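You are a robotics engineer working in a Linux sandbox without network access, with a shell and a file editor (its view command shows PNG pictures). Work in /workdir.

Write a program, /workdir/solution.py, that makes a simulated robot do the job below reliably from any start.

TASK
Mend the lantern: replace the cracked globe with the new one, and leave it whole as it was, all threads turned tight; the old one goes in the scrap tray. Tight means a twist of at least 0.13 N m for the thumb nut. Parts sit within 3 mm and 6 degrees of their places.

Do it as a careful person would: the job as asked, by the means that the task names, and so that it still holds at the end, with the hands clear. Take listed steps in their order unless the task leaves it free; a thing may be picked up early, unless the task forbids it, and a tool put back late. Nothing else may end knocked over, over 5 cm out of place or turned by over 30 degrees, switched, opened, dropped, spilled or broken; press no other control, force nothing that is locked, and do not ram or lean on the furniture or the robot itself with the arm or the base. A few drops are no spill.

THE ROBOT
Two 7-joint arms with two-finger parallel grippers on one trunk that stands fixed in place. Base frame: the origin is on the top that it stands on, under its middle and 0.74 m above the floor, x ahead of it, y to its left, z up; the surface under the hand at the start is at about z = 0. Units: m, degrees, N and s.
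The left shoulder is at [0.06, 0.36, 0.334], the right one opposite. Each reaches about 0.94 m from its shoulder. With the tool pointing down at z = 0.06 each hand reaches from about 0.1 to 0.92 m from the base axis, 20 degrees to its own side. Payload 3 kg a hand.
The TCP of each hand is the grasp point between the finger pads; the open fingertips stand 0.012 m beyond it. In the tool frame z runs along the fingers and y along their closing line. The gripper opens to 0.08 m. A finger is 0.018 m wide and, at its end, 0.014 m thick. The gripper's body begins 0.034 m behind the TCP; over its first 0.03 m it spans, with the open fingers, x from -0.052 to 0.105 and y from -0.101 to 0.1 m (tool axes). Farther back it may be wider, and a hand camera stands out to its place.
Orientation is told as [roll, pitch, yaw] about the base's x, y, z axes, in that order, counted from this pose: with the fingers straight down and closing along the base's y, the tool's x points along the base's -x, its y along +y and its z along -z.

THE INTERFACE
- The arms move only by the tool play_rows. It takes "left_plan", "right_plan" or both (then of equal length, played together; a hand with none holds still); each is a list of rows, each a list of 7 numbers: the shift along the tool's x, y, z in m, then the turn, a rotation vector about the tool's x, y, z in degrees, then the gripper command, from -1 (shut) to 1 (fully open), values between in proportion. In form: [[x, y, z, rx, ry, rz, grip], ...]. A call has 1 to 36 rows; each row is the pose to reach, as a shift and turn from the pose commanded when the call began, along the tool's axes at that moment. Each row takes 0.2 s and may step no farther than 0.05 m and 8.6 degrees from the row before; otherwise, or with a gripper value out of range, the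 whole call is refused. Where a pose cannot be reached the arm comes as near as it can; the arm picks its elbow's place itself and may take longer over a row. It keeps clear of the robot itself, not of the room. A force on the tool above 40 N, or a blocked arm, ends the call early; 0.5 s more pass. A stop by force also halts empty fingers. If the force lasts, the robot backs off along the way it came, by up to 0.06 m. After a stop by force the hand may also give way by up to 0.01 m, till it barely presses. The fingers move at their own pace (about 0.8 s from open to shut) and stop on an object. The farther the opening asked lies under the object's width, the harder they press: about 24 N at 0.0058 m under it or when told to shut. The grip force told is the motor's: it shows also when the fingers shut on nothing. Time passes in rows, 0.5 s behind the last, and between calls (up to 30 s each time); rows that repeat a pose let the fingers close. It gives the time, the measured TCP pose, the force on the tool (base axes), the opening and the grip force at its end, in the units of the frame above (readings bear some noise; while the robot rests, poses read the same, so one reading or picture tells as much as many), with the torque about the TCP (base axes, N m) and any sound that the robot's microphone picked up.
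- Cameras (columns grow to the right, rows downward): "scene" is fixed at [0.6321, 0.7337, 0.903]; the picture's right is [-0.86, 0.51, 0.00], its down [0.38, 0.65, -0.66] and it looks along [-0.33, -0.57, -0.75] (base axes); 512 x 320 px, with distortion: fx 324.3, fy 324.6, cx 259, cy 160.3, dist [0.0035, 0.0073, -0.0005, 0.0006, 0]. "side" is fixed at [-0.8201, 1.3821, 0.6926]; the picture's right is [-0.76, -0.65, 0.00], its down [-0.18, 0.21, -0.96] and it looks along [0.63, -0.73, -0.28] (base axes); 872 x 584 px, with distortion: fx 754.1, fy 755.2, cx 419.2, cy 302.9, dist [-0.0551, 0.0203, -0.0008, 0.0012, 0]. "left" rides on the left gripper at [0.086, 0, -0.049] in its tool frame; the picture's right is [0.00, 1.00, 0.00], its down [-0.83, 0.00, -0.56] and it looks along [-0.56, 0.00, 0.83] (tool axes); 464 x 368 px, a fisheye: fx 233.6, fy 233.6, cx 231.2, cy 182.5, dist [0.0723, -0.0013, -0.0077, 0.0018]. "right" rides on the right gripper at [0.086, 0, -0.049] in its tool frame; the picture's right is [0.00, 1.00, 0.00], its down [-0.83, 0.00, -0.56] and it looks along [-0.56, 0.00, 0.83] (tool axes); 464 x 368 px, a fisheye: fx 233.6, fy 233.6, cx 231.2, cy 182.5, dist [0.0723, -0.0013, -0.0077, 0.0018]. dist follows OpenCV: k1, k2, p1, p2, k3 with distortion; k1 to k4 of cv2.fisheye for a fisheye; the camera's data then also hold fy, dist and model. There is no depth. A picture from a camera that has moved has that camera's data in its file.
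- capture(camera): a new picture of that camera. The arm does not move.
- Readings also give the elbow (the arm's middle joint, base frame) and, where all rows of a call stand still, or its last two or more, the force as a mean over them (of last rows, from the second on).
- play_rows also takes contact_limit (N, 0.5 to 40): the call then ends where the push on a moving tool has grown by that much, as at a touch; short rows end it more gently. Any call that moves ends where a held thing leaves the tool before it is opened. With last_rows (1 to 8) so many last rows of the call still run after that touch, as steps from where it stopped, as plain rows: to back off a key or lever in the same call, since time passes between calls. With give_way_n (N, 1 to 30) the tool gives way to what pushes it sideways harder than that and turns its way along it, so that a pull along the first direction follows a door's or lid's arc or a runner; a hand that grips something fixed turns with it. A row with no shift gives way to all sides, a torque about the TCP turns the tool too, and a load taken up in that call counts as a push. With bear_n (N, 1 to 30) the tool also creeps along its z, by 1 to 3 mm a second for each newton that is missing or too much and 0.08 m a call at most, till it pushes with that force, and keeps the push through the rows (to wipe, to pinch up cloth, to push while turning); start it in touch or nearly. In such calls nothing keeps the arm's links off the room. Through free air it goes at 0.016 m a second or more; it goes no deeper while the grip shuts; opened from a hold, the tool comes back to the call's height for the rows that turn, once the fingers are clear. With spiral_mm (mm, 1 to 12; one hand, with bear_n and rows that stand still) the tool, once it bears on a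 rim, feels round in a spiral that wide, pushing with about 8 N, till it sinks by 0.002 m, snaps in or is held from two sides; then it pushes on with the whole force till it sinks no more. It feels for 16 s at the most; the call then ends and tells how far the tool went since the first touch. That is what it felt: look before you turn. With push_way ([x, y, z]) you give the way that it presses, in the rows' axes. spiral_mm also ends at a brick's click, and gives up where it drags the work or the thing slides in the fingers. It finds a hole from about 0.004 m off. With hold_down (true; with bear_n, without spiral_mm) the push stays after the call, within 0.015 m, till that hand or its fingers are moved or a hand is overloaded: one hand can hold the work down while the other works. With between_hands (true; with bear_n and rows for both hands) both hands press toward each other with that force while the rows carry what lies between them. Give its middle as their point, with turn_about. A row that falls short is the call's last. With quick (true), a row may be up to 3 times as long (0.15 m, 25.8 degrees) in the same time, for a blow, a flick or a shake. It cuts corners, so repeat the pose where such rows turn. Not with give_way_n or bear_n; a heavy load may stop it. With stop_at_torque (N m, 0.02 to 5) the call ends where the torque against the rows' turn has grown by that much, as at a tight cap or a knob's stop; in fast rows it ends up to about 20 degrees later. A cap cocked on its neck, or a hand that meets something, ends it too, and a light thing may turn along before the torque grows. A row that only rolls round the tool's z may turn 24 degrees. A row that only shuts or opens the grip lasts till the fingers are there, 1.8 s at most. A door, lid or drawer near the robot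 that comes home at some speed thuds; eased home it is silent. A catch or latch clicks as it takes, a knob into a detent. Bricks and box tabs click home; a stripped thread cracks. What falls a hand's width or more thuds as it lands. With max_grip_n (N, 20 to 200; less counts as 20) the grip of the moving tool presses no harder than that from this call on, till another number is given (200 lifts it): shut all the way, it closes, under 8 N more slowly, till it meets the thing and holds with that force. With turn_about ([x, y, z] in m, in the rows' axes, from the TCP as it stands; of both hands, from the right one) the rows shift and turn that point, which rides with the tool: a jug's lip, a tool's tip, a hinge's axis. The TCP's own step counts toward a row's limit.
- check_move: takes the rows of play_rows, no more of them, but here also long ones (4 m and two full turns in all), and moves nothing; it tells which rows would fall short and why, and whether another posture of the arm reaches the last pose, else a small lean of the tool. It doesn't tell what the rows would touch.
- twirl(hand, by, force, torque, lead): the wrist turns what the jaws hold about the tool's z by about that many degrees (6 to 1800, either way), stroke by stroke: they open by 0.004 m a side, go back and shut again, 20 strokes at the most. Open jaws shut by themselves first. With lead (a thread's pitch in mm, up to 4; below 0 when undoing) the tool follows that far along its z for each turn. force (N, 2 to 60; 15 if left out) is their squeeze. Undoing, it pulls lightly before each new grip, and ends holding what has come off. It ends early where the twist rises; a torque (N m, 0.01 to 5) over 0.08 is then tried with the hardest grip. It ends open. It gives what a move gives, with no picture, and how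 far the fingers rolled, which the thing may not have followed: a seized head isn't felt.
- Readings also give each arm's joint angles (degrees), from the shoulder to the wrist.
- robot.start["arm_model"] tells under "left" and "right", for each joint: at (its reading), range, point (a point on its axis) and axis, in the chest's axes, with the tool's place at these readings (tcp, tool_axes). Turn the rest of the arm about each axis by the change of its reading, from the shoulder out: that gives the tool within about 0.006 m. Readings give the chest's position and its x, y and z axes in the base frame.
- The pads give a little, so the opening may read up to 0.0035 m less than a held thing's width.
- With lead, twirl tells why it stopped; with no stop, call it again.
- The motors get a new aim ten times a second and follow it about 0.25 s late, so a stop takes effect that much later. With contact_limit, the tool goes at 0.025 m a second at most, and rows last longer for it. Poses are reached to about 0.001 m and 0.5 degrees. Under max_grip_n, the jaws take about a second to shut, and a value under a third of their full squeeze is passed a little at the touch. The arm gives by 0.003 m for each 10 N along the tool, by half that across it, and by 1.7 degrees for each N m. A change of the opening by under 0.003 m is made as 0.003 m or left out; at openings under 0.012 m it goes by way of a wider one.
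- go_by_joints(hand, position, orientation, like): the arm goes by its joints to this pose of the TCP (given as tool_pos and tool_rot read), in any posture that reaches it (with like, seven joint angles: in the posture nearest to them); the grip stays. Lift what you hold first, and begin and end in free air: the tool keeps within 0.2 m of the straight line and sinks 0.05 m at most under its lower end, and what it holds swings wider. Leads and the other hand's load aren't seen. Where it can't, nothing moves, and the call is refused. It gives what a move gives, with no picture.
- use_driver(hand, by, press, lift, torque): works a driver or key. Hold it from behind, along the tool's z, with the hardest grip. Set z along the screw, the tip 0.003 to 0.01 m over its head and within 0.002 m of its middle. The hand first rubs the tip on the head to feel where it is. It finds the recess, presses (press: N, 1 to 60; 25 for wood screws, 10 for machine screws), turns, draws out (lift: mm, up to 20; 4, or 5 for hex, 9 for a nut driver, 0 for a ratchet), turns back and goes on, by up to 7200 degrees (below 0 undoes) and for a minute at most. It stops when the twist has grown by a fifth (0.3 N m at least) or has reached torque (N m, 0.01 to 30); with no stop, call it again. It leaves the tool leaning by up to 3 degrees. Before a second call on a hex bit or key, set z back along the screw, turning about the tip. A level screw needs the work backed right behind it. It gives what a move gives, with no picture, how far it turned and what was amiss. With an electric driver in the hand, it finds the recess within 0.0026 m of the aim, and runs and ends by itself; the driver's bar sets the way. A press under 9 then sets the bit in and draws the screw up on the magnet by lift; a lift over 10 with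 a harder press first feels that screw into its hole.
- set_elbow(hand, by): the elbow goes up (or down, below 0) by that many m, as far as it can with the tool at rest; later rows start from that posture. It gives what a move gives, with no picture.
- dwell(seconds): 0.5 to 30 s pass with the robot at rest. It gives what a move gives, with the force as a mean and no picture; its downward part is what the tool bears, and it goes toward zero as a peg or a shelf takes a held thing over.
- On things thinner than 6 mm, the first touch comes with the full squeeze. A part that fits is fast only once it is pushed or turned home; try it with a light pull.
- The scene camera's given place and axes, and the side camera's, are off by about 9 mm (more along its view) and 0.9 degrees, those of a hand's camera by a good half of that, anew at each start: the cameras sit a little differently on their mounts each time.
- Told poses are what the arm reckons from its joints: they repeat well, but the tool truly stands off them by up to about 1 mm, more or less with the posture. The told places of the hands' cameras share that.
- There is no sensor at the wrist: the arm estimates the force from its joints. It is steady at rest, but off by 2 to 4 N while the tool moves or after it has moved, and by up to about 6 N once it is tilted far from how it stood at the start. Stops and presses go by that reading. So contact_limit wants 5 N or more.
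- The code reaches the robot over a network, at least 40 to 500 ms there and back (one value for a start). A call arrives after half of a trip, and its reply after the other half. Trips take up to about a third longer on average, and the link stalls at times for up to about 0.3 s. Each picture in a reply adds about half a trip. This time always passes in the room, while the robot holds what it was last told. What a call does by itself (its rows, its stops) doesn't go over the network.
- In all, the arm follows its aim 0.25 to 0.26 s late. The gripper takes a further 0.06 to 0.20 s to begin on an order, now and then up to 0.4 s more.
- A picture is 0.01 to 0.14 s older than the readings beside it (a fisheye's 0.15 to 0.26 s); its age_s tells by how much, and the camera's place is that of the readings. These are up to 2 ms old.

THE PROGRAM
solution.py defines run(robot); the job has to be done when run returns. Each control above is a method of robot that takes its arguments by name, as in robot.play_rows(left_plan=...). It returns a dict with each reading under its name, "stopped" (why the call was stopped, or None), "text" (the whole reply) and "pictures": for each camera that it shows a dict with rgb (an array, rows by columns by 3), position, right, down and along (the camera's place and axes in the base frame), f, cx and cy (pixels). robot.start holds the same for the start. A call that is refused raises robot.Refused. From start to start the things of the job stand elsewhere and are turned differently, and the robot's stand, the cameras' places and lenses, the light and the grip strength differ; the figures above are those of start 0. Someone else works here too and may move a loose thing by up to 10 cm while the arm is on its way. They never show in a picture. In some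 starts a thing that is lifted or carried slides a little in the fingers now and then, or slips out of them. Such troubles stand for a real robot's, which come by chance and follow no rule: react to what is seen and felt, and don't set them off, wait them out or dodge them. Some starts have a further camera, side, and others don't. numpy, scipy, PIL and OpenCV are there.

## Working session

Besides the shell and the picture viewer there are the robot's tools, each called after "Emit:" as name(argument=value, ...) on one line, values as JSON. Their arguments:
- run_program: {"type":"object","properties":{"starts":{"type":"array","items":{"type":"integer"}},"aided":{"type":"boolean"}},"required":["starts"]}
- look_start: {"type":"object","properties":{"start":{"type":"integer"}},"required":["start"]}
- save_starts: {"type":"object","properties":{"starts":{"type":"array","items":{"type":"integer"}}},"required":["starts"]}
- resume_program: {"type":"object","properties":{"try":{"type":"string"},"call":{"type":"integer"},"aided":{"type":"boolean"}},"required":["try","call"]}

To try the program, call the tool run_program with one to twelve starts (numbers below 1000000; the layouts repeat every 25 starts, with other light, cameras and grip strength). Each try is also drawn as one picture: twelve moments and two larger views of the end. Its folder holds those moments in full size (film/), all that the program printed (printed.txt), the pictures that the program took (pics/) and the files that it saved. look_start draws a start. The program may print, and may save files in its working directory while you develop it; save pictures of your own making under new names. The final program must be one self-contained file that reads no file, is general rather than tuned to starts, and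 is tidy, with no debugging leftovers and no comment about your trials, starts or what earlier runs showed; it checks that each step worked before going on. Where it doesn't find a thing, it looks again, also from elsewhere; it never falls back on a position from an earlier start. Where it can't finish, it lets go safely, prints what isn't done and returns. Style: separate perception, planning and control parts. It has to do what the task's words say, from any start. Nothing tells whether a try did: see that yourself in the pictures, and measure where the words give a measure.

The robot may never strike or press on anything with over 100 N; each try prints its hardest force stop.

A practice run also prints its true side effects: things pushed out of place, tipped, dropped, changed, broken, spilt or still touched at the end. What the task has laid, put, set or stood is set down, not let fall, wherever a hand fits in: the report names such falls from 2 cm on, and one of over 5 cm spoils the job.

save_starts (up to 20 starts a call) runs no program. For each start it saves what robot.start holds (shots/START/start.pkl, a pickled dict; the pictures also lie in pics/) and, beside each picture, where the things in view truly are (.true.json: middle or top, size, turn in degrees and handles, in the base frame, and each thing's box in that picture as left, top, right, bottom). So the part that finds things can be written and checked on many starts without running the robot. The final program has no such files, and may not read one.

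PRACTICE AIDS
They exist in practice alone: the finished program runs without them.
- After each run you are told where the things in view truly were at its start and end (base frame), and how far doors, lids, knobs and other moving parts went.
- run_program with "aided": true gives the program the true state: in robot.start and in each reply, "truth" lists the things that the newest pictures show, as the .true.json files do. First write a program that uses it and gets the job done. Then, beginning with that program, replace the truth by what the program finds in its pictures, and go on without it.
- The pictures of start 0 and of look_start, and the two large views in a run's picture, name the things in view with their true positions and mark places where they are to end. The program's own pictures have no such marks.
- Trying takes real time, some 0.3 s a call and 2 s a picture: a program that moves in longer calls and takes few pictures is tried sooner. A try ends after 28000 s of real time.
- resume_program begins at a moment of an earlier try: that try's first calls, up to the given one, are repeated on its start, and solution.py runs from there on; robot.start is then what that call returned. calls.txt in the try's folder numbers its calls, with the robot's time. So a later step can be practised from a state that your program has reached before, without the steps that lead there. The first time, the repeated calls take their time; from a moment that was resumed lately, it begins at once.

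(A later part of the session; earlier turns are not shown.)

Emit:
run_program(starts=[1024,1025,1026,1027,1028,1029,1030,1031,1032,1033,1034,1035])

```text
start 1024: the program ran to its end; ended at 1222 s after 692 calls; force stops 0; side effects: none; picture: runs/068_start1024/film.png
truly, at the start (base frame, m): lantern base middle [0.257, 0.194, 0.095], turned -121.0 degrees; new globe middle [0.102, 0.216, 0.035], turned 10.0 degrees; wire guard middle [0.259, 0.197, 0.101], turned -121.0 degrees; lantern hood middle [0.259, 0.197, 0.158], turned -121.0 degrees; thumb nut middle [0.259, 0.197, 0.186], turned -121.0 degrees; cracked globe middle [0.259, 0.197, 0.087], turned -121.0 degrees; lamp scrap top [0.171, 0.008, 0.004], turned -92.0 degrees; leaflet middle [0.486, 0.481, 0.133], turned -84.0 degrees; spare globes box middle [0.55, 0.0, 0.045], turned -89.0 degrees
truly, at the end (base frame, m): lantern base middle [0.245, 0.225, 0.095], turned -119.0 degrees; new globe middle [0.246, 0.228, 0.087], turned -16.0 degrees; lantern reflector middle [0.246, 0.227, 0.125], turned -147.0 degrees; wire guard middle [0.246, 0.228, 0.1], turned -123.0 degrees; lantern hood middle [0.247, 0.228, 0.158], turned -113.0 degrees; thumb nut middle [0.246, 0.228, 0.186], turned 81.0 degrees; cracked globe middle [0.172, 0.008, 0.039], turned 134.0 degrees; lamp scrap top [0.171, 0.008, 0.004], turned -92.0 degrees
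find the things and mend the lantern
move the new globe aside
undo the thumb nut
take off the thumb nut
take off the hood
take off the guard
take off the cracked globe
put on the new globe
put on the new globe
put on the reflector
put the cracked globe in the tray
put on the guard
put on the hood
put on the thumb nut
tighten the thumb nut
  the thumb nut took a twist of 0.17 N m
The lantern is mended.

start 1025: the program ran to its end; ended at 1729 s after 900 calls; force stops 0; side effects: none; picture: runs/068_start1025/film.png
truly, at the start (base frame, m): lantern base middle [0.187, -0.039, 0.095], turned -124.0 degrees; new globe middle [0.224, 0.122, 0.035], turned -163.0 degrees; lantern reflector middle [0.189, -0.037, 0.126], turned -124.0 degrees; wire guard middle [0.189, -0.037, 0.101], turned -124.0 degrees; lantern hood middle [0.189, -0.037, 0.158], turned -124.0 degrees; thumb nut middle [0.189, -0.037, 0.186], turned -124.0 degrees; cracked globe middle [0.189, -0.037, 0.087], turned -124.0 degrees; lamp scrap top [0.339, -0.261, 0.004], turned -59.0 degrees; lamp cells box middle [0.6, -0.39, 0.035], turned -92.0 degrees; spare globes box middle [0.6, -0.15, 0.045], turned -89.0 degrees; scrap tray middle [0.339, -0.261, 0.018], turned -59.0 degrees
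truly, at the end (base frame, m): lantern base middle [0.18, -0.038, 0.095], turned -132.0 degrees; new globe middle [0.182, -0.036, 0.087], turned -173.0 degrees; lantern reflector middle [0.182, -0.037, 0.125], turned -87.0 degrees; wire guard middle [0.182, -0.036, 0.101], turned -132.0 degrees; lantern hood middle [0.182, -0.037, 0.158], turned -134.0 degrees; thumb nut middle [0.182, -0.036, 0.186], turned 106.0 degrees; cracked globe middle [0.336, -0.263, 0.039], turned 173.0 degrees; lamp scrap top [0.339, -0.261, 0.004], turned -59.0 degrees
find the things and mend the lantern
undo the thumb nut
take off the thumb nut
take off the hood
take off the guard
take off the cracked globe
put on the new globe
  the new globe is not to be seen
look for the new globe
put on the new globe
  the new globe is not to be seen
look for the new globe
put on the new globe
put on the reflector
put the cracked globe in the tray
  the cracked globe has been moved
put the cracked globe in the tray
  the left hand did not get there: stopped in row 5 (left hand): the held thing left the tool; the commanded pose is now the measured one
look for the cracked globe
stand the cracked globe up
  the cracked globe is not to be seen
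look for the cracked globe
stand the cracked globe up
  nothing bears the cracked globe
look for the cracked globe
put the cracked globe in the tray
  the left hand did not get there: stopped in row 5 (left hand): the held thing left the tool; the commanded pose is now the measured one
look for the cracked globe
stand the cracked globe up
look for the cracked globe
put the cracked globe in the tray
put on the guard
put on the hood
put on the thumb nut
tighten the thumb nut
  the thumb nut took a twist of 0.35 N m
The lantern is mended.

start 1026: the program ran to its end; ended at 1105 s after 719 calls; force stops 0; side effects: none; picture: runs/068_start1026/film.png
truly, at the start (base frame, m): lantern base middle [0.216, 0.091, 0.095], turned -98.0 degrees; new globe middle [0.098, -0.007, 0.035], turned -36.0 degrees; lantern reflector middle [0.217, 0.093, 0.126], turned -98.0 degrees; wire guard middle [0.217, 0.093, 0.101], turned -98.0 degrees; lantern hood middle [0.217, 0.093, 0.158], turned -98.0 degrees; thumb nut middle [0.217, 0.093, 0.186], turned -98.0 degrees; cracked globe middle [0.217, 0.093, 0.087], turned -98.0 degrees; lamp scrap top [0.314, -0.241, 0.004], turned -102.0 degrees; leaflet middle [0.526, 0.433, 0.133], turned -78.0 degrees; spare globes box middle [0.65, -0.1, 0.045], turned -89.0 degrees; lamp cells box middle [0.65, -0.34, 0.035], turned -92.0 degrees
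truly, at the end (base frame, m): lantern base middle [0.222, 0.107, 0.095], turned -107.0 degrees; new globe middle [0.224, 0.11, 0.087], turned -4.0 degrees; lantern reflector middle [0.223, 0.109, 0.125], turned -108.0 degrees; wire guard middle [0.223, 0.109, 0.101], turned -105.0 degrees; lantern hood middle [0.223, 0.109, 0.158], turned -112.0 degrees; thumb nut middle [0.223, 0.109, 0.186], turned 163.0 degrees; cracked globe middle [0.312, -0.239, 0.039], turned -63.0 degrees; lamp scrap top [0.314, -0.241, 0.004], turned -102.0 degrees
find the things and mend the lantern
move the new globe aside
  the new globe is not to be seen
look for the new globe
move the new globe aside
  the new globe is not to be seen
look for the new globe
move the new globe aside
  the new globe is not to be seen
look for the new globe
move the new globe aside
  the new globe is not to be seen
look for the new globe
move the new globe aside
  the new globe is not to be seen
look for the new globe
move the new globe aside
undo the thumb nut
take off the thumb nut
take off the hood
take off the guard
take off the cracked globe
put on the new globe
put on the reflector
put the cracked globe in the tray
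put on the guard
put on the hood
  the right hand did not get there: stopped in row 4 (right hand): the held thing left the tool; the commanded pose is now the measured one
look for the hood
put on the hood
put on the thumb nut
tighten the thumb nut
  the thumb nut took a twist of 0.26 N m
The lantern is mended.

start 1027: the program ran to its end; ended at 908 s after 610 calls; force stops 0; side effects: none; picture: runs/068_start1027/film.png
truly, at the start (base frame, m): lantern base middle [0.339, -0.225, 0.095], turned -148.0 degrees; new globe middle [0.132, -0.17, 0.035], turned -170.0 degrees; wire guard middle [0.341, -0.223, 0.101], turned -148.0 degrees; lantern hood middle [0.341, -0.223, 0.158], turned -148.0 degrees; thumb nut middle [0.341, -0.223, 0.186], turned -148.0 degrees; cracked globe middle [0.341, -0.223, 0.087], turned -148.0 degrees; lamp scrap top [0.312, -0.461, 0.004], turned 47.0 degrees; leaflet middle [0.573, -0.068, 0.133], turned -87.0 degrees; scrap tray middle [0.312, -0.461, 0.018], turned 47.0 degrees
truly, at the end (base frame, m): lantern base middle [0.339, -0.218, 0.095], turned -142.0 degrees; new globe middle [0.342, -0.215, 0.087], turned -135.0 degrees; lantern reflector middle [0.342, -0.215, 0.125], turned -122.0 degrees; wire guard middle [0.342, -0.215, 0.1], turned -145.0 degrees; lantern hood middle [0.342, -0.216, 0.158], turned 135.0 degrees; thumb nut middle [0.342, -0.216, 0.186], turned 53.0 degrees; cracked globe middle [0.311, -0.457, 0.039], turned -176.0 degrees; lamp scrap top [0.312, -0.461, 0.004], turned 47.0 degrees
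find the things and mend the lantern
undo the thumb nut
take off the thumb nut
take off the hood
take off the guard
take off the cracked globe
put on the new globe
put on the reflector
put the cracked globe in the tray
put on the guard
put on the hood
put on the thumb nut
tighten the thumb nut
  the thumb nut took a twist of 0.19 N m
The lantern is mended.

start 1028: the program ran to its end; ended at 996 s after 659 calls; force stops 0; side effects: none; picture: runs/068_start1028/film.png
truly, at the start (base frame, m): lantern base middle [0.191, 0.163, 0.095], turned -66.0 degrees; new globe middle [0.184, 0.037, 0.035], turned 86.0 degrees; lantern reflector middle [0.189, 0.166, 0.126], turned -66.0 degrees; wire guard middle [0.189, 0.166, 0.101], turned -66.0 degrees; lantern hood middle [0.189, 0.166, 0.158], turned -66.0 degrees; thumb nut middle [0.189, 0.166, 0.186], turned -66.0 degrees; cracked globe middle [0.189, 0.166, 0.087], turned -66.0 degrees; lamp scrap top [0.143, -0.161, 0.004], turned -71.0 degrees; leaflet middle [0.431, 0.377, 0.133], turned -78.0 degrees; spare globes box middle [0.55, -0.1, 0.045], turned -89.0 degrees
truly, at the end (base frame, m): lantern base middle [0.195, 0.157, 0.095], turned -67.0 degrees; new globe middle [0.195, 0.159, 0.087], turned 74.0 degrees; lantern reflector middle [0.195, 0.159, 0.125], turned -98.0 degrees; wire guard middle [0.195, 0.159, 0.1], turned -69.0 degrees; lantern hood middle [0.195, 0.159, 0.158], turned -70.0 degrees; thumb nut middle [0.194, 0.159, 0.186], turned 155.0 degrees; cracked globe middle [0.141, -0.163, 0.039], turned -41.0 degrees; lamp scrap top [0.143, -0.161, 0.004], turned -71.0 degrees
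find the things and mend the lantern
undo the thumb nut
take off the thumb nut
take off the hood
take off the guard
take off the cracked globe
put on the new globe
put on the reflector
put the cracked globe in the tray
put on the guard
put on the hood
put on the thumb nut
tighten the thumb nut
  the thumb nut took a twist of 0.18 N m
The lantern is mended.

start 1029: the program ran to its end; ended at 994 s after 652 calls; force stops 0; side effects: none; picture: runs/068_start1029/film.png
truly, at the start (base frame, m): lantern base middle [0.154, -0.019, 0.095], turned -53.0 degrees; new globe middle [0.158, 0.135, 0.035], turned -162.0 degrees; wire guard middle [0.152, -0.017, 0.101], turned -53.0 degrees; lantern hood middle [0.152, -0.017, 0.158], turned -53.0 degrees; thumb nut middle [0.152, -0.017, 0.186], turned -53.0 degrees; cracked globe middle [0.152, -0.017, 0.087], turned -53.0 degrees; lamp scrap top [0.16, -0.189, 0.004], turned -113.0 degrees; spare globes box middle [0.6, -0.05, 0.045], turned -89.0 degrees; lamp cells box middle [0.6, -0.29, 0.035], turned -92.0 degrees
truly, at the end (base frame, m): lantern base middle [0.164, -0.016, 0.095], turned -52.0 degrees; new globe middle [0.162, -0.013, 0.087], turned -167.0 degrees; lantern reflector middle [0.162, -0.013, 0.125], turned -83.0 degrees; wire guard middle [0.163, -0.013, 0.1], turned -54.0 degrees; lantern hood middle [0.163, -0.013, 0.158], turned -54.0 degrees; thumb nut middle [0.162, -0.013, 0.186], turned 132.0 degrees; cracked globe middle [0.157, -0.189, 0.039], turned -122.0 degrees; lamp scrap top [0.16, -0.189, 0.004], turned -113.0 degrees
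find the things and mend the lantern
undo the thumb nut
take off the thumb nut
take off the hood
take off the guard
take off the cracked globe
put on the new globe
put on the reflector
put the cracked globe in the tray
put on the guard
put on the hood
put on the thumb nut
tighten the thumb nut
  the thumb nut took a twist of 0.14 N m
The lantern is mended.

start 1030: the program ran to its end; ended at 1000 s after 656 calls; force stops 0; side effects: none; picture: runs/068_start1030/film.png
truly, at the start (base frame, m): lantern base middle [0.286, 0.316, 0.095], turned -99.0 degrees; new globe middle [0.224, 0.132, 0.035], turned 171.0 degrees; lantern reflector middle [0.286, 0.319, 0.126], turned -99.0 degrees; wire guard middle [0.286, 0.319, 0.101], turned -99.0 degrees; lantern hood middle [0.286, 0.319, 0.158], turned -99.0 degrees; thumb nut middle [0.286, 0.319, 0.186], turned -99.0 degrees; cracked globe middle [0.286, 0.319, 0.087], turned -99.0 degrees; lamp scrap top [0.194, -0.158, 0.004], turned -65.0 degrees; leaflet middle [0.524, 0.435, 0.133], turned -77.0 degrees; spare globes box middle [0.65, 0.0, 0.045], turned -89.0 degrees
truly, at the end (base frame, m): lantern base middle [0.27, 0.326, 0.095], turned -120.0 degrees; new globe middle [0.272, 0.329, 0.087], turned 140.0 degrees; lantern reflector middle [0.272, 0.329, 0.125], turned -94.0 degrees; wire guard middle [0.272, 0.329, 0.1], turned -123.0 degrees; lantern hood middle [0.271, 0.329, 0.158], turned -122.0 degrees; thumb nut middle [0.272, 0.328, 0.186], turned 80.0 degrees; cracked globe middle [0.196, -0.156, 0.039], turned -105.0 degrees; lamp scrap top [0.194, -0.158, 0.004], turned -65.0 degrees
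find the things and mend the lantern
undo the thumb nut
take off the thumb nut
take off the hood
take off the guard
take off the cracked globe
put on the new globe
put on the reflector
put the cracked globe in the tray
put on the guard
put on the hood
put on the thumb nut
tighten the thumb nut
  the right hand did not get there: it fell short
tighten the thumb nut
  the right arm did not get to its posture: stopped (right hand): the arm was blocked; the commanded pose is now the measured one
tighten the thumb nut
  the thumb nut took a twist of 0.25 N m
The lantern is mended.

start 1031: the program ran to its end; ended at 1009 s after 610 calls; force stops 0; side effects: none; picture: runs/068_start1031/film.png
truly, at the start (base frame, m): lantern base middle [0.259, 0.14, 0.095], turned -81.0 degrees; new globe middle [0.084, 0.205, 0.035], turned -97.0 degrees; wire guard middle [0.259, 0.142, 0.101], turned -81.0 degrees; lantern hood middle [0.259, 0.142, 0.158], turned -81.0 degrees; thumb nut middle [0.259, 0.142, 0.186], turned -81.0 degrees; cracked globe middle [0.259, 0.142, 0.087], turned -81.0 degrees; lamp scrap top [0.194, -0.16, 0.004], turned -72.0 degrees; spare globes box middle [0.6, 0.0, 0.045], turned -89.0 degrees; leaflet middle [0.437, 0.549, 0.133], turned -80.0 degrees; lamp cells box middle [0.6, -0.24, 0.035], turned -92.0 degrees
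truly, at the end (base frame, m): lantern base middle [0.268, 0.149, 0.095], turned -80.0 degrees; new globe middle [0.267, 0.152, 0.087], turned -127.0 degrees; wire guard middle [0.267, 0.152, 0.101], turned -82.0 degrees; lantern hood middle [0.267, 0.151, 0.158], turned -80.0 degrees; thumb nut middle [0.267, 0.152, 0.186], turned 105.0 degrees; cracked globe middle [0.189, -0.16, 0.039], turned -66.0 degrees; lamp scrap top [0.194, -0.16, 0.004], turned -72.0 degrees
find the things and mend the lantern
move the new globe aside
undo the thumb nut
take off the thumb nut
take off the hood
take off the guard
take off the cracked globe
put on the new globe
put on the reflector
put the cracked globe in the tray
put on the guard
put on the hood
put on the thumb nut
tighten the thumb nut
  the thumb nut took a twist of 0.35 N m
The lantern is mended.

start 1032: the program ran to its end; ended at 1449 s after 939 calls; force stops 0; side effects: none; picture: runs/068_start1032/film.png
truly, at the start (base frame, m): lantern base middle [0.163, -0.228, 0.095], turned -24.0 degrees; new globe middle [0.281, -0.263, 0.035], turned -132.0 degrees; lantern reflector middle [0.16, -0.227, 0.126], turned -24.0 degrees; wire guard middle [0.16, -0.227, 0.101], turned -24.0 degrees; lantern hood middle [0.16, -0.227, 0.158], turned -24.0 degrees; thumb nut middle [0.16, -0.227, 0.186], turned -24.0 degrees; cracked globe middle [0.16, -0.227, 0.087], turned -24.0 degrees; lamp scrap top [0.285, -0.449, 0.004], turned 140.0 degrees; leaflet middle [0.561, 0.131, 0.133], turned -71.0 degrees; spare globes box middle [0.65, -0.4, 0.045], turned -89.0 degrees; scrap tray middle [0.285, -0.449, 0.018], turned 140.0 degrees; lamp cells box middle [0.65, -0.64, 0.035], turned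 -92.0 degrees
truly, at the end (base frame, m): lantern base middle [0.152, -0.224, 0.095], turned -21.0 degrees; new globe middle [0.149, -0.223, 0.087], turned -142.0 degrees; lantern reflector middle [0.149, -0.223, 0.125], turned -22.0 degrees; wire guard middle [0.149, -0.223, 0.1], turned -26.0 degrees; lantern hood middle [0.149, -0.223, 0.158], turned -50.0 degrees; thumb nut middle [0.15, -0.223, 0.186], turned -102.0 degrees; cracked globe middle [0.279, -0.448, 0.039], turned -12.0 degrees; lamp scrap top [0.285, -0.449, 0.004], turned 140.0 degrees; line spool middle [0.26, 0.92, 0.029], turned -90.0 degrees
find the things and mend the lantern
undo the thumb nut
take off the thumb nut
take off the hood
take off the guard
take off the cracked globe
put on the new globe
put on the reflector
put the cracked globe in the tray
put on the guard
put on the hood
put on the thumb nut
tighten the thumb nut
  the thumb nut took a twist of 0.21 N m
The lantern is mended.

start 1033: the program ran to its end; ended at 1645 s after 1116 calls; force stops 0; side effects: lamp hood is still touched; picture: runs/068_start1033/film.png
truly, at the start (base frame, m): lantern base middle [0.022, 0.207, 0.095], turned -79.0 degrees; new globe middle [0.184, 0.235, 0.035], turned 46.0 degrees; wire guard middle [0.022, 0.21, 0.101], turned -79.0 degrees; lantern hood middle [0.022, 0.21, 0.158], turned -79.0 degrees; thumb nut middle [0.022, 0.21, 0.186], turned -79.0 degrees; cracked globe middle [0.022, 0.21, 0.087], turned -79.0 degrees; lamp scrap top [0.175, 0.032, 0.004], turned -174.0 degrees; leaflet middle [0.407, 0.547, 0.133], turned -78.0 degrees; spare globes box middle [0.55, 0.0, 0.045], turned -89.0 degrees; lamp cells box middle [0.55, -0.24, 0.035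], turned -92.0 degrees
truly, at the end (base frame, m): lantern base middle [0.035, 0.216, 0.095], turned -88.0 degrees; new globe middle [0.035, 0.219, 0.087], turned -22.0 degrees; lantern reflector middle [0.035, 0.219, 0.125], turned -71.0 degrees; wire guard middle [0.035, 0.219, 0.1], turned 177.0 degrees; lantern hood middle [0.036, 0.219, 0.158], turned -29.0 degrees; thumb nut middle [0.035, 0.219, 0.186], turned 101.0 degrees; cracked globe middle [0.171, 0.035, 0.039], turned -81.0 degrees; lamp scrap top [0.175, 0.032, 0.004], turned -174.0 degrees
find the things and mend the lantern
undo the thumb nut
take off the thumb nut
take off the hood
take off the guard
take off the cracked globe
put on the new globe
put on the reflector
put the cracked globe in the tray
put on the guard
put on the hood
put on the thumb nut
tighten the thumb nut
  the thumb nut took a twist of 0.20 N m
The lantern is mended.

start 1034: the program ran to its end; ended at 1286 s after 694 calls; force stops 0; side effects: none; picture: runs/068_start1034/film.png
truly, at the start (base frame, m): lantern base middle [0.075, 0.148, 0.095], turned -129.0 degrees; new globe middle [0.191, 0.014, 0.035], turned -141.0 degrees; lantern reflector middle [0.077, 0.15, 0.126], turned -129.0 degrees; wire guard middle [0.077, 0.15, 0.101], turned -129.0 degrees; lantern hood middle [0.077, 0.15, 0.158], turned -129.0 degrees; thumb nut middle [0.077, 0.15, 0.186], turned -129.0 degrees; cracked globe middle [0.077, 0.15, 0.087], turned -129.0 degrees; lamp scrap top [0.184, -0.205, 0.004], turned -70.0 degrees; leaflet middle [0.401, 0.332, 0.133], turned -106.0 degrees; spare globes box middle [0.55, -0.05, 0.045], turned -89.0 degrees
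truly, at the end (base frame, m): lantern base middle [0.074, 0.147, 0.095], turned -128.0 degrees; new globe middle [0.075, 0.149, 0.087], turned -113.0 degrees; lantern reflector middle [0.075, 0.149, 0.125], turned -144.0 degrees; wire guard middle [0.075, 0.149, 0.1], turned -130.0 degrees; lantern hood middle [0.075, 0.149, 0.158], turned -130.0 degrees; thumb nut middle [0.076, 0.149, 0.186], turned 80.0 degrees; cracked globe middle [0.182, -0.206, 0.039], turned -42.0 degrees; lamp scrap top [0.184, -0.205, 0.004], turned -70.0 degrees
find the things and mend the lantern
undo the thumb nut
take off the thumb nut
take off the hood
take off the guard
take off the cracked globe
  the right arm did not get to its posture: it took another
take off the cracked globe
put on the new globe
put on the reflector
put the cracked globe in the tray
  there is no way to move the cracked globe
put the cracked globe in the tray
  there is no way to move the cracked globe
put the cracked globe in the tray
  the cracked globe has slipped out of the fingers
look for the cracked globe
put the cracked globe in the tray
put on the guard
put on the hood
put on the thumb nut
tighten the thumb nut
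  the thumb nut took a twist of 0.17 N m
The lantern is mended.

start 1035: the program ran to its end; ended at 956 s after 627 calls; force stops 0; side effects: none; picture: runs/068_start1035/film.png
truly, at the start (base frame, m): lantern base middle [0.179, 0.098, 0.095], turned -153.0 degrees; new globe middle [0.131, -0.081, 0.035], turned -10.0 degrees; lantern reflector middle [0.181, 0.099, 0.126], turned -153.0 degrees; wire guard middle [0.181, 0.099, 0.101], turned -153.0 degrees; lantern hood middle [0.181, 0.099, 0.158], turned -153.0 degrees; thumb nut middle [0.181, 0.099, 0.186], turned -153.0 degrees; cracked globe middle [0.181, 0.099, 0.087], turned -153.0 degrees; lamp scrap top [0.218, -0.263, 0.004], turned -127.0 degrees; lamp cells box middle [0.65, -0.34, 0.035], turned -92.0 degrees; leaflet middle [0.588, 0.44, 0.133], turned -82.0 degrees; spare globes box middle [0.65, -0.1, 0.045], turned -89.0 degrees
truly, at the end (base frame, m): lantern base middle [0.172, 0.106, 0.095], turned -152.0 degrees; new globe middle [0.175, 0.108, 0.087], turned -51.0 degrees; lantern reflector middle [0.175, 0.108, 0.125], turned -152.0 degrees; wire guard middle [0.175, 0.108, 0.101], turned -152.0 degrees; lantern hood middle [0.175, 0.108, 0.158], turned -153.0 degrees; thumb nut middle [0.175, 0.108, 0.186], turned 35.0 degrees; cracked globe middle [0.22, -0.261, 0.039], turned -157.0 degrees; lamp scrap top [0.218, -0.263, 0.004], turned -127.0 degrees
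find the things and mend the lantern
undo the thumb nut
take off the thumb nut
take off the hood
take off the guard
take off the cracked globe
put on the new globe
put on the reflector
put the cracked globe in the tray
put on the guard
put on the hood
put on the thumb nut
tighten the thumb nut
  the thumb nut took a twist of 0.35 N m
The lantern is mended.
```

View /workdir/runs/068_start1033/film.png

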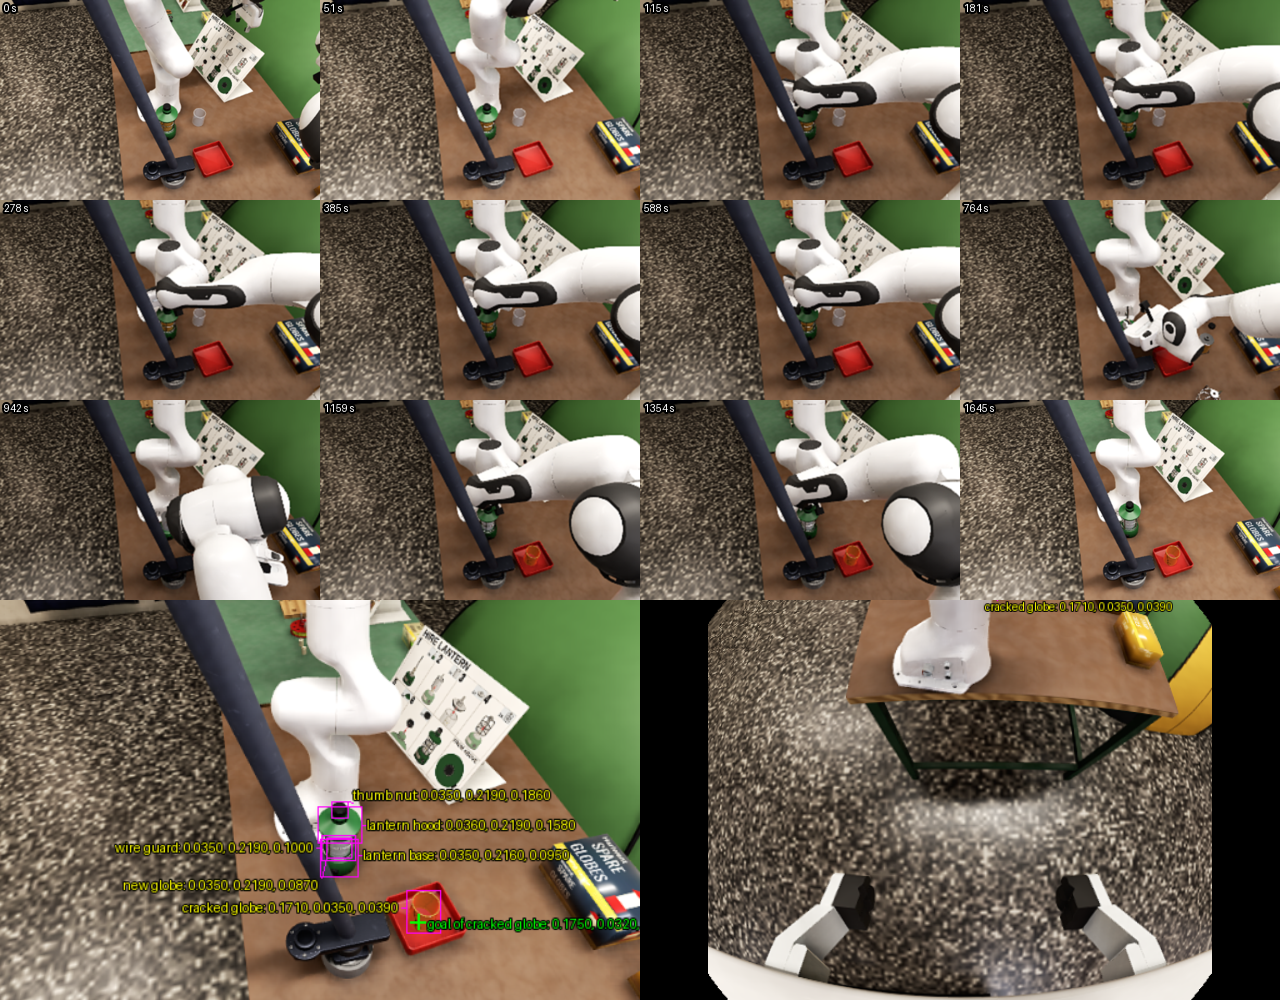

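```bash
cd /workdir; cat src/40_planning.py
```

```text
# ---------------------------------------------------------------- planning

SPACE_CORNER = np.array([-0.5, -1.1, -0.02])
SPACE_CELL = 0.02
SPACE_SHAPE = (76, 111, 60)
LOOK_RISE = 0.06        # a look pose lies so far above the grasp
LOOK_BACK = 0.04        # and, for tilted fingers, so far behind it
FEELING_HEIGHT = 0.2    # below this a hand may feel its way to a part that is hemmed in
ENTRY_HEIGHT = 0.24     # no joint move ends lower than this
OVER_ROD = 0.212        # height of a part's foot while it is carried over the lantern
OVER_TABLE = 0.053      # and from where it is lowered on to the table or into the tray
CARRYING = np.array([0.03, OVER_TABLE, 0.09, 0.112, OVER_ROD])    # elsewhere it is no higher than things in its way call for
BESIDE = 0.125          # so far from the rod a part goes from the one height to the other
ROOM = 0.012            # least clearance of a planned move
OWN_ROOM, ARMS_ROOM = 0.012, 0.018    # what the robot adds to that within an arm, and between the arms
JOINT_ROOM = 7.
LEAST_FREEDOM = 0.004
LEAST_SWING = 50.       # of the hand over the nut
SLACKS = (1., 0.5, 0.25)    # the shares of these margins that are tried in turn
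ANY_TURN = np.arange(-180., 181., 15)


def other(hand):
    return HANDS[hand == 'left']


def first_plan(plans):
    """The first of the plans that is not None, if any."""
    return next(filter(None, plans), None)


def ball_gaps(a, a_radii, b, b_radii):
    """The least gap between two sets of balls, for each of n postures."""
    a, b = a.astype(np.float32), b.astype(np.float32)
    squares = (a * a).sum(-1)[:, :, None] + (b * b).sum(-1)[:, None] - 2 * a @ b.transpose(0, 2, 1)
    return (np.sqrt(np.abs(squares)) - np.float32(a_radii[:, None] + b_radii)).min((1, 2))


class World:
    """What stands on the table: the clutter as a height map, the things as upright cylinders."""

    def __init__(self, heights, top):
        self.feet = {}
        self.lying = {}     # the heading and lean of the axes of parts that have fallen
        self.cramped = {}   # for parts that are hemmed in, how far a hand that feels its way may cut into the margins
        self.inside = map_distance(~top)
        self.open = top & (map_distance(heights == 0) < 0.035) & (trunk_distance(map_points()) > 0)
        cells = np.moveaxis(np.indices(SPACE_SHAPE), 0, -1) * SPACE_CELL + SPACE_CORNER
        self.field = trunk_distance(cells)
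        for height in np.unique(heights[heights > 0]):
            across = map_lookup(map_distance(heights >= height), cells[:, :, 0])
            self.field = np.minimum(self.field, np.hypot(across[..., None], np.maximum(cells[..., 2] - height, 0)) - 0.01)

    def changed(self, feet):
        """The same world with these things elsewhere, or gone (None)."""
        world = copy(self)
        world.feet = {thing: foot for thing, foot in (self.feet | feet).items() if foot is not None}
        return world

    def distance(self, points):
        """Distance of points from the clutter and the trunk."""
        index = np.moveaxis((points - SPACE_CORNER) / SPACE_CELL, -1, 0)
        return ndimage.map_coordinates(self.field, index, order=1, mode='nearest')

    def rest(self, hand):
        """The posture of an idle arm. Its shoulder turns its narrow side to a lantern that stands close by."""
        x, y, _ = ARM_FOOT - self.feet.get(LANTERN, 0 * UP) * MIRROR[hand]
        turn = np.clip(np.degrees(np.arctan2(x, -y)), -60, 60) * (np.hypot(x, y) < 0.28)
        return REST + turn * np.array([1, 0, -1, 0, 0, 0, 0])

    def extent(self, thing):
        """The radius and height of the room that a thing takes."""
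        if thing not in self.lying:
            return thing.radius, thing.height
        return np.hypot(thing.radius, thing.height / 2), max(2 * thing.radius, thing.height)

    def way_out(self, part):
        """The small first step that frees a part which stands close to something fixed."""
        foot = self.feet[part]
        if LANTERN in self.things_at(foot):
            return np.zeros(3)
        steps = np.concatenate([length * level(np.arange(0., 360., 30)) for length in np.arange(0, 0.031, 0.005)])
        room = self.distance(foot + steps + 0.07 * UP) - part.radius
        step = steps[np.argmax(np.minimum(room, ROOM + 0.003) - 0.1 * np.linalg.norm(steps, axis=1))]
        return step + 0.005 * UP * step.any()

    def things_at(self, point):
        """The things that stand on this spot, one on top of the other."""
        return [thing for thing, foot in self.feet.items() if np.hypot(*(foot - point)[:2]) < 0.035]

    def stack(self, thing):
        """The feet of all that stands on the same spot as this thing."""
        return {part: self.feet[part] for part in self.things_at(self.feet[thing])}

    def others(self, things):
        """The other things, with their feet."""
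        return [(thing, foot) for thing, foot in self.feet.items() if thing not in things]

    def riders(self, part):
        """The things that go along when the part is lifted, itself included."""
        stack = self.things_at(self.feet[part])
        return [part] + [REFLECTOR] * (part in (OLD_GLOBE, NEW_GLOBE) and REFLECTOR in stack)

    def clearance(self, hand, joints, idle=None, skip=(), load=None):
        """The least room round the arm in each posture.

        idle is the other arm's posture unless it rests, skip lists things to leave out, load is (part, grasp) of what is held.
        """
        balls, tcp = arm_balls(hand, joints)
        idle = self.rest(other(hand)) if idle is None else idle
        moving, radii = balls[:, 4:], BALL_RADIUS[4:]
        links, wrist, shoulder = (BALL_LINK > 0) & (BALL_LINK < 7), slice(23, None), slice(0, 9)
        own = [(balls[:, links, 2] - BALL_RADIUS[links]).min(1),
               ball_gaps(balls[:, wrist], BALL_RADIUS[wrist], balls[:, shoulder], BALL_RADIUS[shoulder]) - OWN_ROOM,
               ball_gaps(moving, radii, arm_balls(other(hand), idle)[0], BALL_RADIUS) - ARMS_ROOM]
        rooms = [(self.distance(moving) - radii).min(1)]
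        if load:
            part, grasp = load
            rooms += [self.distance(tcp + (rise - grasp.height) * UP) - part.radius for rise in (0.01, part.height)]
        for thing, foot in self.feet.items():
            if thing not in skip:
                radius, top = np.add(self.extent(thing), (0, foot[2]))
                across = np.maximum(np.linalg.norm(moving[..., :2] - foot[:2], axis=-1) - radius, 0)
                rooms.append((np.hypot(across, np.maximum(moving[..., 2] - top, 0)) - radii).min(1))
                if load:
                    across = np.linalg.norm(tcp[:, :2] - foot[:2], axis=-1) - radius - part.radius
                    rooms.append(np.where(tcp[:, 2] - grasp.height - top > ROOM, 1, across))
        give = sum(cut * ((np.linalg.norm((tcp - self.feet[part]) * LEVEL, axis=1) < 0.09) & (tcp[:, 2] < FEELING_HEIGHT))
                   for part, cut in self.cramped.items() if part in self.feet)
        return np.min([*own, np.min(rooms, 0) + give], 0)

    def free_spots(self, part, lanes=()):
        """Places on the table where the part can stand, clear of all else and of the lanes (rows of x, y, z, radius)."""
        spots = map_points()[::3, ::3].reshape(-1, 3)
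        free = np.minimum(self.distance(spots + 0.02 * UP), map_lookup(self.inside, spots) - 0.02) > part.radius + 0.03
        free &= spots[:, 0] > 0.05
        for thing, foot in self.feet.items():
            if thing is not part:
                free &= np.linalg.norm(spots[:, :2] - foot[:2], axis=1) > self.extent(thing)[0] + part.radius + 0.04
        spots = spots[free]
        for x, y, z, radius in lanes:
            if z - radius < part.height + 2 * ROOM:
                spots = spots[np.hypot(spots[:, 0] - x, spots[:, 1] - y) > radius + part.radius + 2 * ROOM]
        return spots


def grasp_point(foot, heading, grasp):
    """Where the TCP is while it holds a part that stands here."""
    return foot + grasp.height * UP - grasp.short * level(heading)


def look_point(foot, heading, grasp):
    """Where the TCP is for a look at a part that it is to take, or has let go."""
    return grasp_point(foot, heading, grasp) + LOOK_RISE * UP - LOOK_BACK * grasp.tilt / 75 * level(heading)


def entry_point(point):
    """The point in free air above this one."""
    return point + np.maximum(ENTRY_HEIGHT - point[..., 2:], 0) * UP


class Ways:
    """Many ways for one arm to do a move, followed side by side. Those that fail drop out.

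    slack scales the margins that a way has to keep.
    """

    def __init__(self, world, hand, slack=1., **columns):
        self.world, self.hand, self.slack = world, hand, slack
        count = len(columns['joints'])
        self.columns = dict(room=np.ones(count), joint_room=np.full(count, 90.), freedom=np.ones(count)) | columns

    def __len__(self):
        return len(self.columns['joints'])

    def __getitem__(self, name):
        return self.columns[name]

    def take(self, index=slice(None), **columns):
        """Some of the ways, with new columns."""
        kept = {name: column[index] for name, column in self.columns.items()}
        return Ways(self.world, self.hand, self.slack, **kept | columns)

    def arrive(self, point, heading, tilt, rounds, **check):
        """The ways that get to these poses from where they are."""
        joints, miss, freedom = solve_ik(self.hand, self['joints'], point, tool_axes(heading, tilt), rounds)
        ways = self.take(joints=joints, point=point, heading=heading, tilt=tilt, freedom=np.minimum(self['freedom'], freedom),
                         joint_room=np.minimum(self['joint_room'], joint_room(joints)))
        ways = ways.take((miss < 0.002) & (ways['joint_room'] > JOINT_ROOM * self.slack)
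                         & (ways['freedom'] > LEAST_FREEDOM * self.slack))
        if len(ways):
            ways = ways.take(room=np.minimum(ways['room'], self.world.clearance(self.hand, ways['joints'], **check)))
        return ways.take(ways['room'] > ROOM * self.slack)

    def follow(self, point, turn=0., pitch=0., **check):
        """The ways that get along a straight line to these points while their heading and tilt change so much."""
        ways = self.take(shift=point - self['point'], spin=turn + np.zeros(len(self)), pitch=pitch + np.zeros(len(self)))
        steps = int(max(np.linalg.norm(ways['shift'], axis=1).max(initial=0) / 0.035,
                        np.hypot(ways['spin'], ways['pitch']).max(initial=0) / 12)) + 1
        for _ in range(steps):
            if len(ways):
                ways = ways.arrive(ways['point'] + ways['shift'] / steps, ways['heading'] + ways['spin'] / steps,
                                   ways['tilt'] + ways['pitch'] / steps, 2 if len(self) > 1 else 4, **check)
        return ways

    def with_swing(self, **check):
        """The ways in which the hand has room to roll to and fro."""
        reach = []
        for sense in (-1, 1):
            free, angle = np.ones(len(self), bool), np.zeros(len(self))
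            for step in range(10, 101, 10):
                joints = self['joints'] + sense * step * np.eye(7)[6]
                if free.any():
                    free &= (joint_room(joints) > JOINT_ROOM) & (self.world.clearance(self.hand, joints, **check) > ROOM / 2)
                angle[free] = step
            reach.append(sense * angle)
        ways = self.take(hindrance=self['hindrance'] + (200 - reach[1] + reach[0]) / 50)
        return ways.take(reach[1] - reach[0] >= LEAST_SWING * self.slack)

    def free_turn(self, sense, **check):
        """How far the hand of a single way can turn on the spot in this sense."""
        ways = self
        for turn in range(0, 90, 10):
            ways = ways.follow(ways['point'], 10 * sense, **check)
            if not (len(ways) and JOINT_MIN[6] + 20 < ways['joints'][0, 6] < JOINT_MAX[6] - 20):
                return turn * sense
        return 90 * sense

    def first(self):
        return {name: column[0] for name, column in self.columns.items()}

    def merit(self):
        return (np.minimum(self['room'], 0.035) / 0.01 + np.minimum(self['joint_room'], 25) / 12
                + np.minimum(self['freedom'], 0.02) / 0.01 - self.columns.get('hindrance', 0))

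    def best(self, count, cost=0.):
        return self.take(np.argsort(cost - self.merit())[:count])


@dataclass
class Plan:
    """How a part is taken, and where it goes."""
    hand: str
    grasp: Grasp
    entry: np.ndarray           # the posture in which the hand starts down
    heading: float              # of the fingers at the grasp
    merit: float
    goal: np.ndarray = None
    exit: np.ndarray = None     # the posture in which the hand ends, over the goal
    lanes: np.ndarray = None    # the room that the arm takes at both ends


class Planner:
    """Finds ways to move parts.

    slack scales the margins that they have to keep. failed lists the parts and plans that did not work out.
    """

    def __init__(self, world, random, slack=1., failed=()):
        self.world, self.random, self.slack, self.failed = world, random, slack, failed

    def postures(self, hand, points, headings, tilt, tries, **check):
        """Postures that put the tool at one of the points, with the heading that belongs to it."""
        points, headings = np.repeat(points, tries, 0), np.repeat(headings, tries).astype(float)
        seeds = self.random.uniform([-120, -60, -120, 60, -140, 20, -170], [120, 80, 120, 165, 140, 150, 80],
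                                    (len(headings), 7))
        ways = Ways(self.world, hand, self.slack, joints=seeds)
        ways = ways.arrive(points, headings, np.full(len(ways), float(tilt)), 25, **check)
        return ways.take(np.unique(np.round(ways['joints'] / 12), axis=0, return_index=True)[1])

    def pick_ways(self, hand, part, grasp):
        """Ways to come down on the part and take hold of it."""
        foot = self.world.feet[part]
        there = self.world.things_at(foot)
        headings, tries = np.arange(0., 360., 7.5 if grasp.tilt > 45 else 15), 40
        if grasp.spin is not None:
            headings, tries = np.array([self.world.lying[part][0] + grasp.spin]), 300
        ways = self.postures(hand, grasp_point(foot, headings, grasp), headings, grasp.tilt, tries, skip=there)
        ways = ways.follow(look_point(foot, ways['heading'], grasp), skip=there)
        ways = ways.follow(entry_point(ways['point']), skip=there)
        ways = ways.take(entry=ways['joints'], first=ways['heading'])
        for place in (look_point, grasp_point):
            ways = ways.follow(place(foot, ways['heading'], grasp), skip=there)
        hindrance = np.zeros(len(ways))
        for thing, plan in self.failed:
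            hindrance += 4 * (thing is part and plan.hand == hand) * (np.abs(ways['entry'] - plan.entry).max(1) < 40)
        return ways.take(held=ways['joints'], hindrance=hindrance)

    def stops(self, ways, part, grasp):
        """The corners of the ways' carrying paths, as the TCP's place with the turn and the pitch up to there (n, 6, 5).

        A path keeps to its own height while it is not over the lantern.
        """
        foot, put, goal, turn = self.world.feet[part], grasp.put or grasp, ways['goal'], ways['turn']
        high = (ways['height'] == OVER_ROD) | bool(grasp.put or part in self.world.cramped)
        off, onto = (LANTERN in self.world.things_at(place) for place in (foot, goal[0]))
        least = 0.025 + max(foot[2] * (not off), goal[0, 2] * (not onto))
        low = np.maximum(np.where(high, OVER_TABLE, ways['height']), least)
        first, second, last = (np.where(over, OVER_ROD + max(put.height, part.height), height + put.height)[:, None] * UP
                               for over, height in ((off | high & (not onto), low), (onto, low),
                                                    (onto, np.minimum(low, max(OVER_TABLE, least)))))
        near = np.minimum(BESIDE / (1e-6 + np.linalg.norm((goal - foot) * LEVEL, axis=1)), 1)
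        share = np.where(high, not onto, near if off else 1 - near * onto)
        early = np.where(high, not onto, not off) * turn
        out = ways['point'] + self.world.way_out(part)
        end = grasp_point(goal, ways['heading'] + turn, put) * LEVEL
        bend = (out + share[:, None] * (end - out)) * LEVEL
        points = np.stack([out, out * LEVEL + first, bend + first, bend + second, end + second, end + last], 1)
        turns = np.outer(early, [0, 0, 1, 0, -1, 0]) + np.outer(turn, [0, 0, 0, 0, 1, 0])
        return np.dstack([points, turns, np.outer(put.tilt - ways['tilt'], [0, 0, 1, 0, 0, 0])])

    def carry_ways(self, ways, part, grasp, goals, turns, count):
        """Ways on from a hold of the part: up, across to one of the goals, down and away."""
        foot, put = self.world.feet[part], grasp.put or grasp
        there, carried = self.world.things_at(foot), self.world.riders(part)
        which, goal, turn, height = np.indices((len(ways), len(goals), len(turns), len(CARRYING))).reshape(4, -1)
        length = np.linalg.norm(goals[goal, :2] - foot[:2], axis=1) / 0.12 + np.abs(turns[turn]) / 120
        chosen = np.argsort(length + 1.5 * np.log(self.random.exponential(size=len(length))))[:count]
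        length, height = length[chosen], CARRYING[height[chosen]]
        ways = ways.take(which[chosen], goal=goals[goal[chosen]], turn=turns[turn[chosen]], height=height,
                         effort=length + (height - CARRYING[0]) / 0.09 * (1.5 + length / 2))
        ways = ways.take(stops=self.stops(ways, part, grasp))
        for index in range(5):
            stop, check = ways['stops'][:, index], dict(skip=there) if index < 2 else dict(skip=carried, load=(part, put))
            ways = ways.follow(stop[:, :3], stop[:, 3], stop[:, 4], **check)
        at_goal = self.world.things_at(goals[0]) + carried
        ways = ways.follow(grasp_point(ways['goal'], ways['heading'], put), skip=at_goal, load=(part, put))
        ways = ways.take(placed=ways['joints'])
        ways = ways.follow(look_point(ways['goal'], ways['heading'], put), skip=at_goal)
        return ways.follow(entry_point(ways['point']), skip=at_goal)

    def all_ways(self, part, grasps, goals, turns=ANY_TURN):
        """For each grasp and hand that can take the part to one of the goals, the ways to do so."""
        for grasp in grasps if len(goals) else ():
            for hand in HANDS:
                ways = self.pick_ways(hand, part, grasp)
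                if len(ways):
                    ways = self.carry_ways(ways.best(80), part, grasp, np.array(goals), np.array(turns, float), 3000)
                if len(ways):
                    yield grasp, ways

    def transfer(self, part, grasps, goals, postures, turns=ANY_TURN):
        """The best way to take the part to one of the goals, or None. postures tells how the arms stand now."""
        plans = []
        for grasp, ways in self.all_ways(part, grasps, goals, turns):
            cost = ways['effort'] + np.abs(ways['entry'] - postures[ways.hand]).max(1) / 150
            way = ways.best(1, cost).first()
            balls = arm_balls(ways.hand, np.array([way['held'], way['placed']]))[0]
            lanes = np.concatenate([balls, np.tile(BALL_RADIUS[:, None], (2, 1, 1))], 2).reshape(-1, 4)
            merit = (ways.merit() - cost).max() - abs(grasp.tilt) / 20
            plans.append(Plan(ways.hand, grasp, way['entry'], way['first'], merit, way['goal'], way['joints'], lanes))
        return max(plans, key=lambda plan: plan.merit, default=None)

    def taking(self, part, grasp, swing=False):
        """The best way just to take hold of the part, with room to roll the hand if swing is asked for; or None."""
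        plans = []
        for hand in HANDS:
            ways = self.pick_ways(hand, part, grasp)
            ways = (ways.with_swing(skip=self.world.stack(part)) if swing else ways).best(1)
            if len(ways):
                plans.append(Plan(hand, grasp, ways['entry'][0], ways['first'][0], ways.merit()[0]))
        return max(plans, key=lambda plan: plan.merit, default=None)

    def spots_in_reach(self, part, grasps, goal, spots):
        """Those of the spots from which the part could be taken to the goal."""
        planner = Planner(self.world.changed({part: goal}), self.random, self.slack)
        found = [ways['goal'][ways.merit() > ways.merit().max() - 2] for _, ways in planner.all_ways(part, grasps, spots)]
        return np.unique(np.concatenate(found), axis=0) if found else spots[:0]

    def roomy_spots(self, part, grasp, heading):
        """Other spots than its own, on which a hand could take the part with this grasp and heading."""
        spots = self.world.free_spots(part)
        points = grasp_point(spots[np.linalg.norm(spots - self.world.feet[part], axis=1) > 0.03], heading, grasp)
        headings = np.full(len(points), heading)
        found = [self.postures(hand, points, headings, grasp.tilt, 10, skip=[part])['point'] for hand in HANDS]
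        return np.unique(np.concatenate(found), axis=0) - grasp_point(0, heading, grasp)

    def share_out_table(self, postures):
        """A spot for each part, such that none is in the way when another goes on or off the lantern.

        The new globe keeps its place if it can.
        """
        lantern, place = self.world.feet[LANTERN], self.world.feet[NEW_GLOBE]
        for keep_place, slack in ((True, 1), (False, 1), (True, 0.5), (False, 0.5), (True, 0.5), (False, 0.5)):
            world = self.world.changed({part: None for part in self.world.feet if part.fit})
            planner, lanes, spots = Planner(world, self.random, slack), [(*place, NEW_GLOBE.radius + 0.03)], {}
            for part in (NEW_GLOBE, OLD_GLOBE, GUARD, HOOD, NUT):
                choices = [world.free_spots(part, lanes)]
                if part is NEW_GLOBE:
                    choices = [place[None] if keep_place else planner.spots_in_reach(part, part.loose, place, choices[0])]
                if part is OLD_GLOBE:
                    tray = world.feet[TRAY] + TRAY_FLOOR * UP
                    choices.insert(0, planner.spots_in_reach(part, part.loose, tray, choices[0]))
                world.feet[part] = lantern + part.seat * UP
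                plan = first_plan(planner.transfer(part, [part.fit], goals, postures) for goals in choices)
                if plan is None:
                    break
                spots[part] = world.feet[part] = plan.goal
                lanes += list(plan.lanes)
            else:
                return spots
        return {}

    def route(self, hand, start, goal, **check):
        """Postures that lead from start to goal, straight in the joints from each to the next; or None."""
        ends = np.array([start, goal])
        room = self.world.clearance(hand, ends, **check).min()
        margin = min(0.03, 0.8 * room, room - 0.002)
        floor = min(NUT.seat + NUT.height, arm_balls(hand, ends)[0][:, 9:, 2].min() - 0.02)

        def clear(a, b):
            a, b = np.broadcast_arrays(a, b)
            good = np.ones(len(a), bool)
            for share in self.random.permutation(np.linspace(0, 1, int(np.abs(a - b).max(initial=0) / 3) + 2)):
                if good.any():
                    joints = (a + share * (b - a))[good]
                    good[good] = ((self.world.clearance(hand, joints, **check) > margin)
                                  & (arm_balls(hand, joints)[0][:, 9:, 2].min(1) > floor))
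            return good

        if clear(ends[:1], goal)[0]:
            return [goal]
        for spread in (15, 30, 45, 60, 60, 90, 90):
            vias = start + self.random.uniform(0, 1, (200, 1)) * (goal - start) + self.random.normal(0, spread, (200, 7))
            vias = np.clip(vias, JOINT_MIN + 15, JOINT_MAX - 15)
            tcp = arm_balls(hand, vias)[1]
            vias = vias[(tcp[:, 2] < 0.8) & (tcp[:, 0] > -0.1)]
            first, second = vias[clear(start, vias)], vias[clear(vias, goal)]
            pairs = np.array([(a, b) for a in first for b in second]).reshape(-1, 2, 7)
            length = np.linalg.norm(np.diff(pairs, axis=1, prepend=ends[None, :1].repeat(len(pairs), 0),
                                            append=ends[None, 1:].repeat(len(pairs), 0)), axis=2).sum(1)
            pairs = pairs[np.argsort(length)[:150]]
            for a, b in pairs[clear(pairs[:, 0], pairs[:, 1])][:1]:
                return [a, b, goal]
        return None
```

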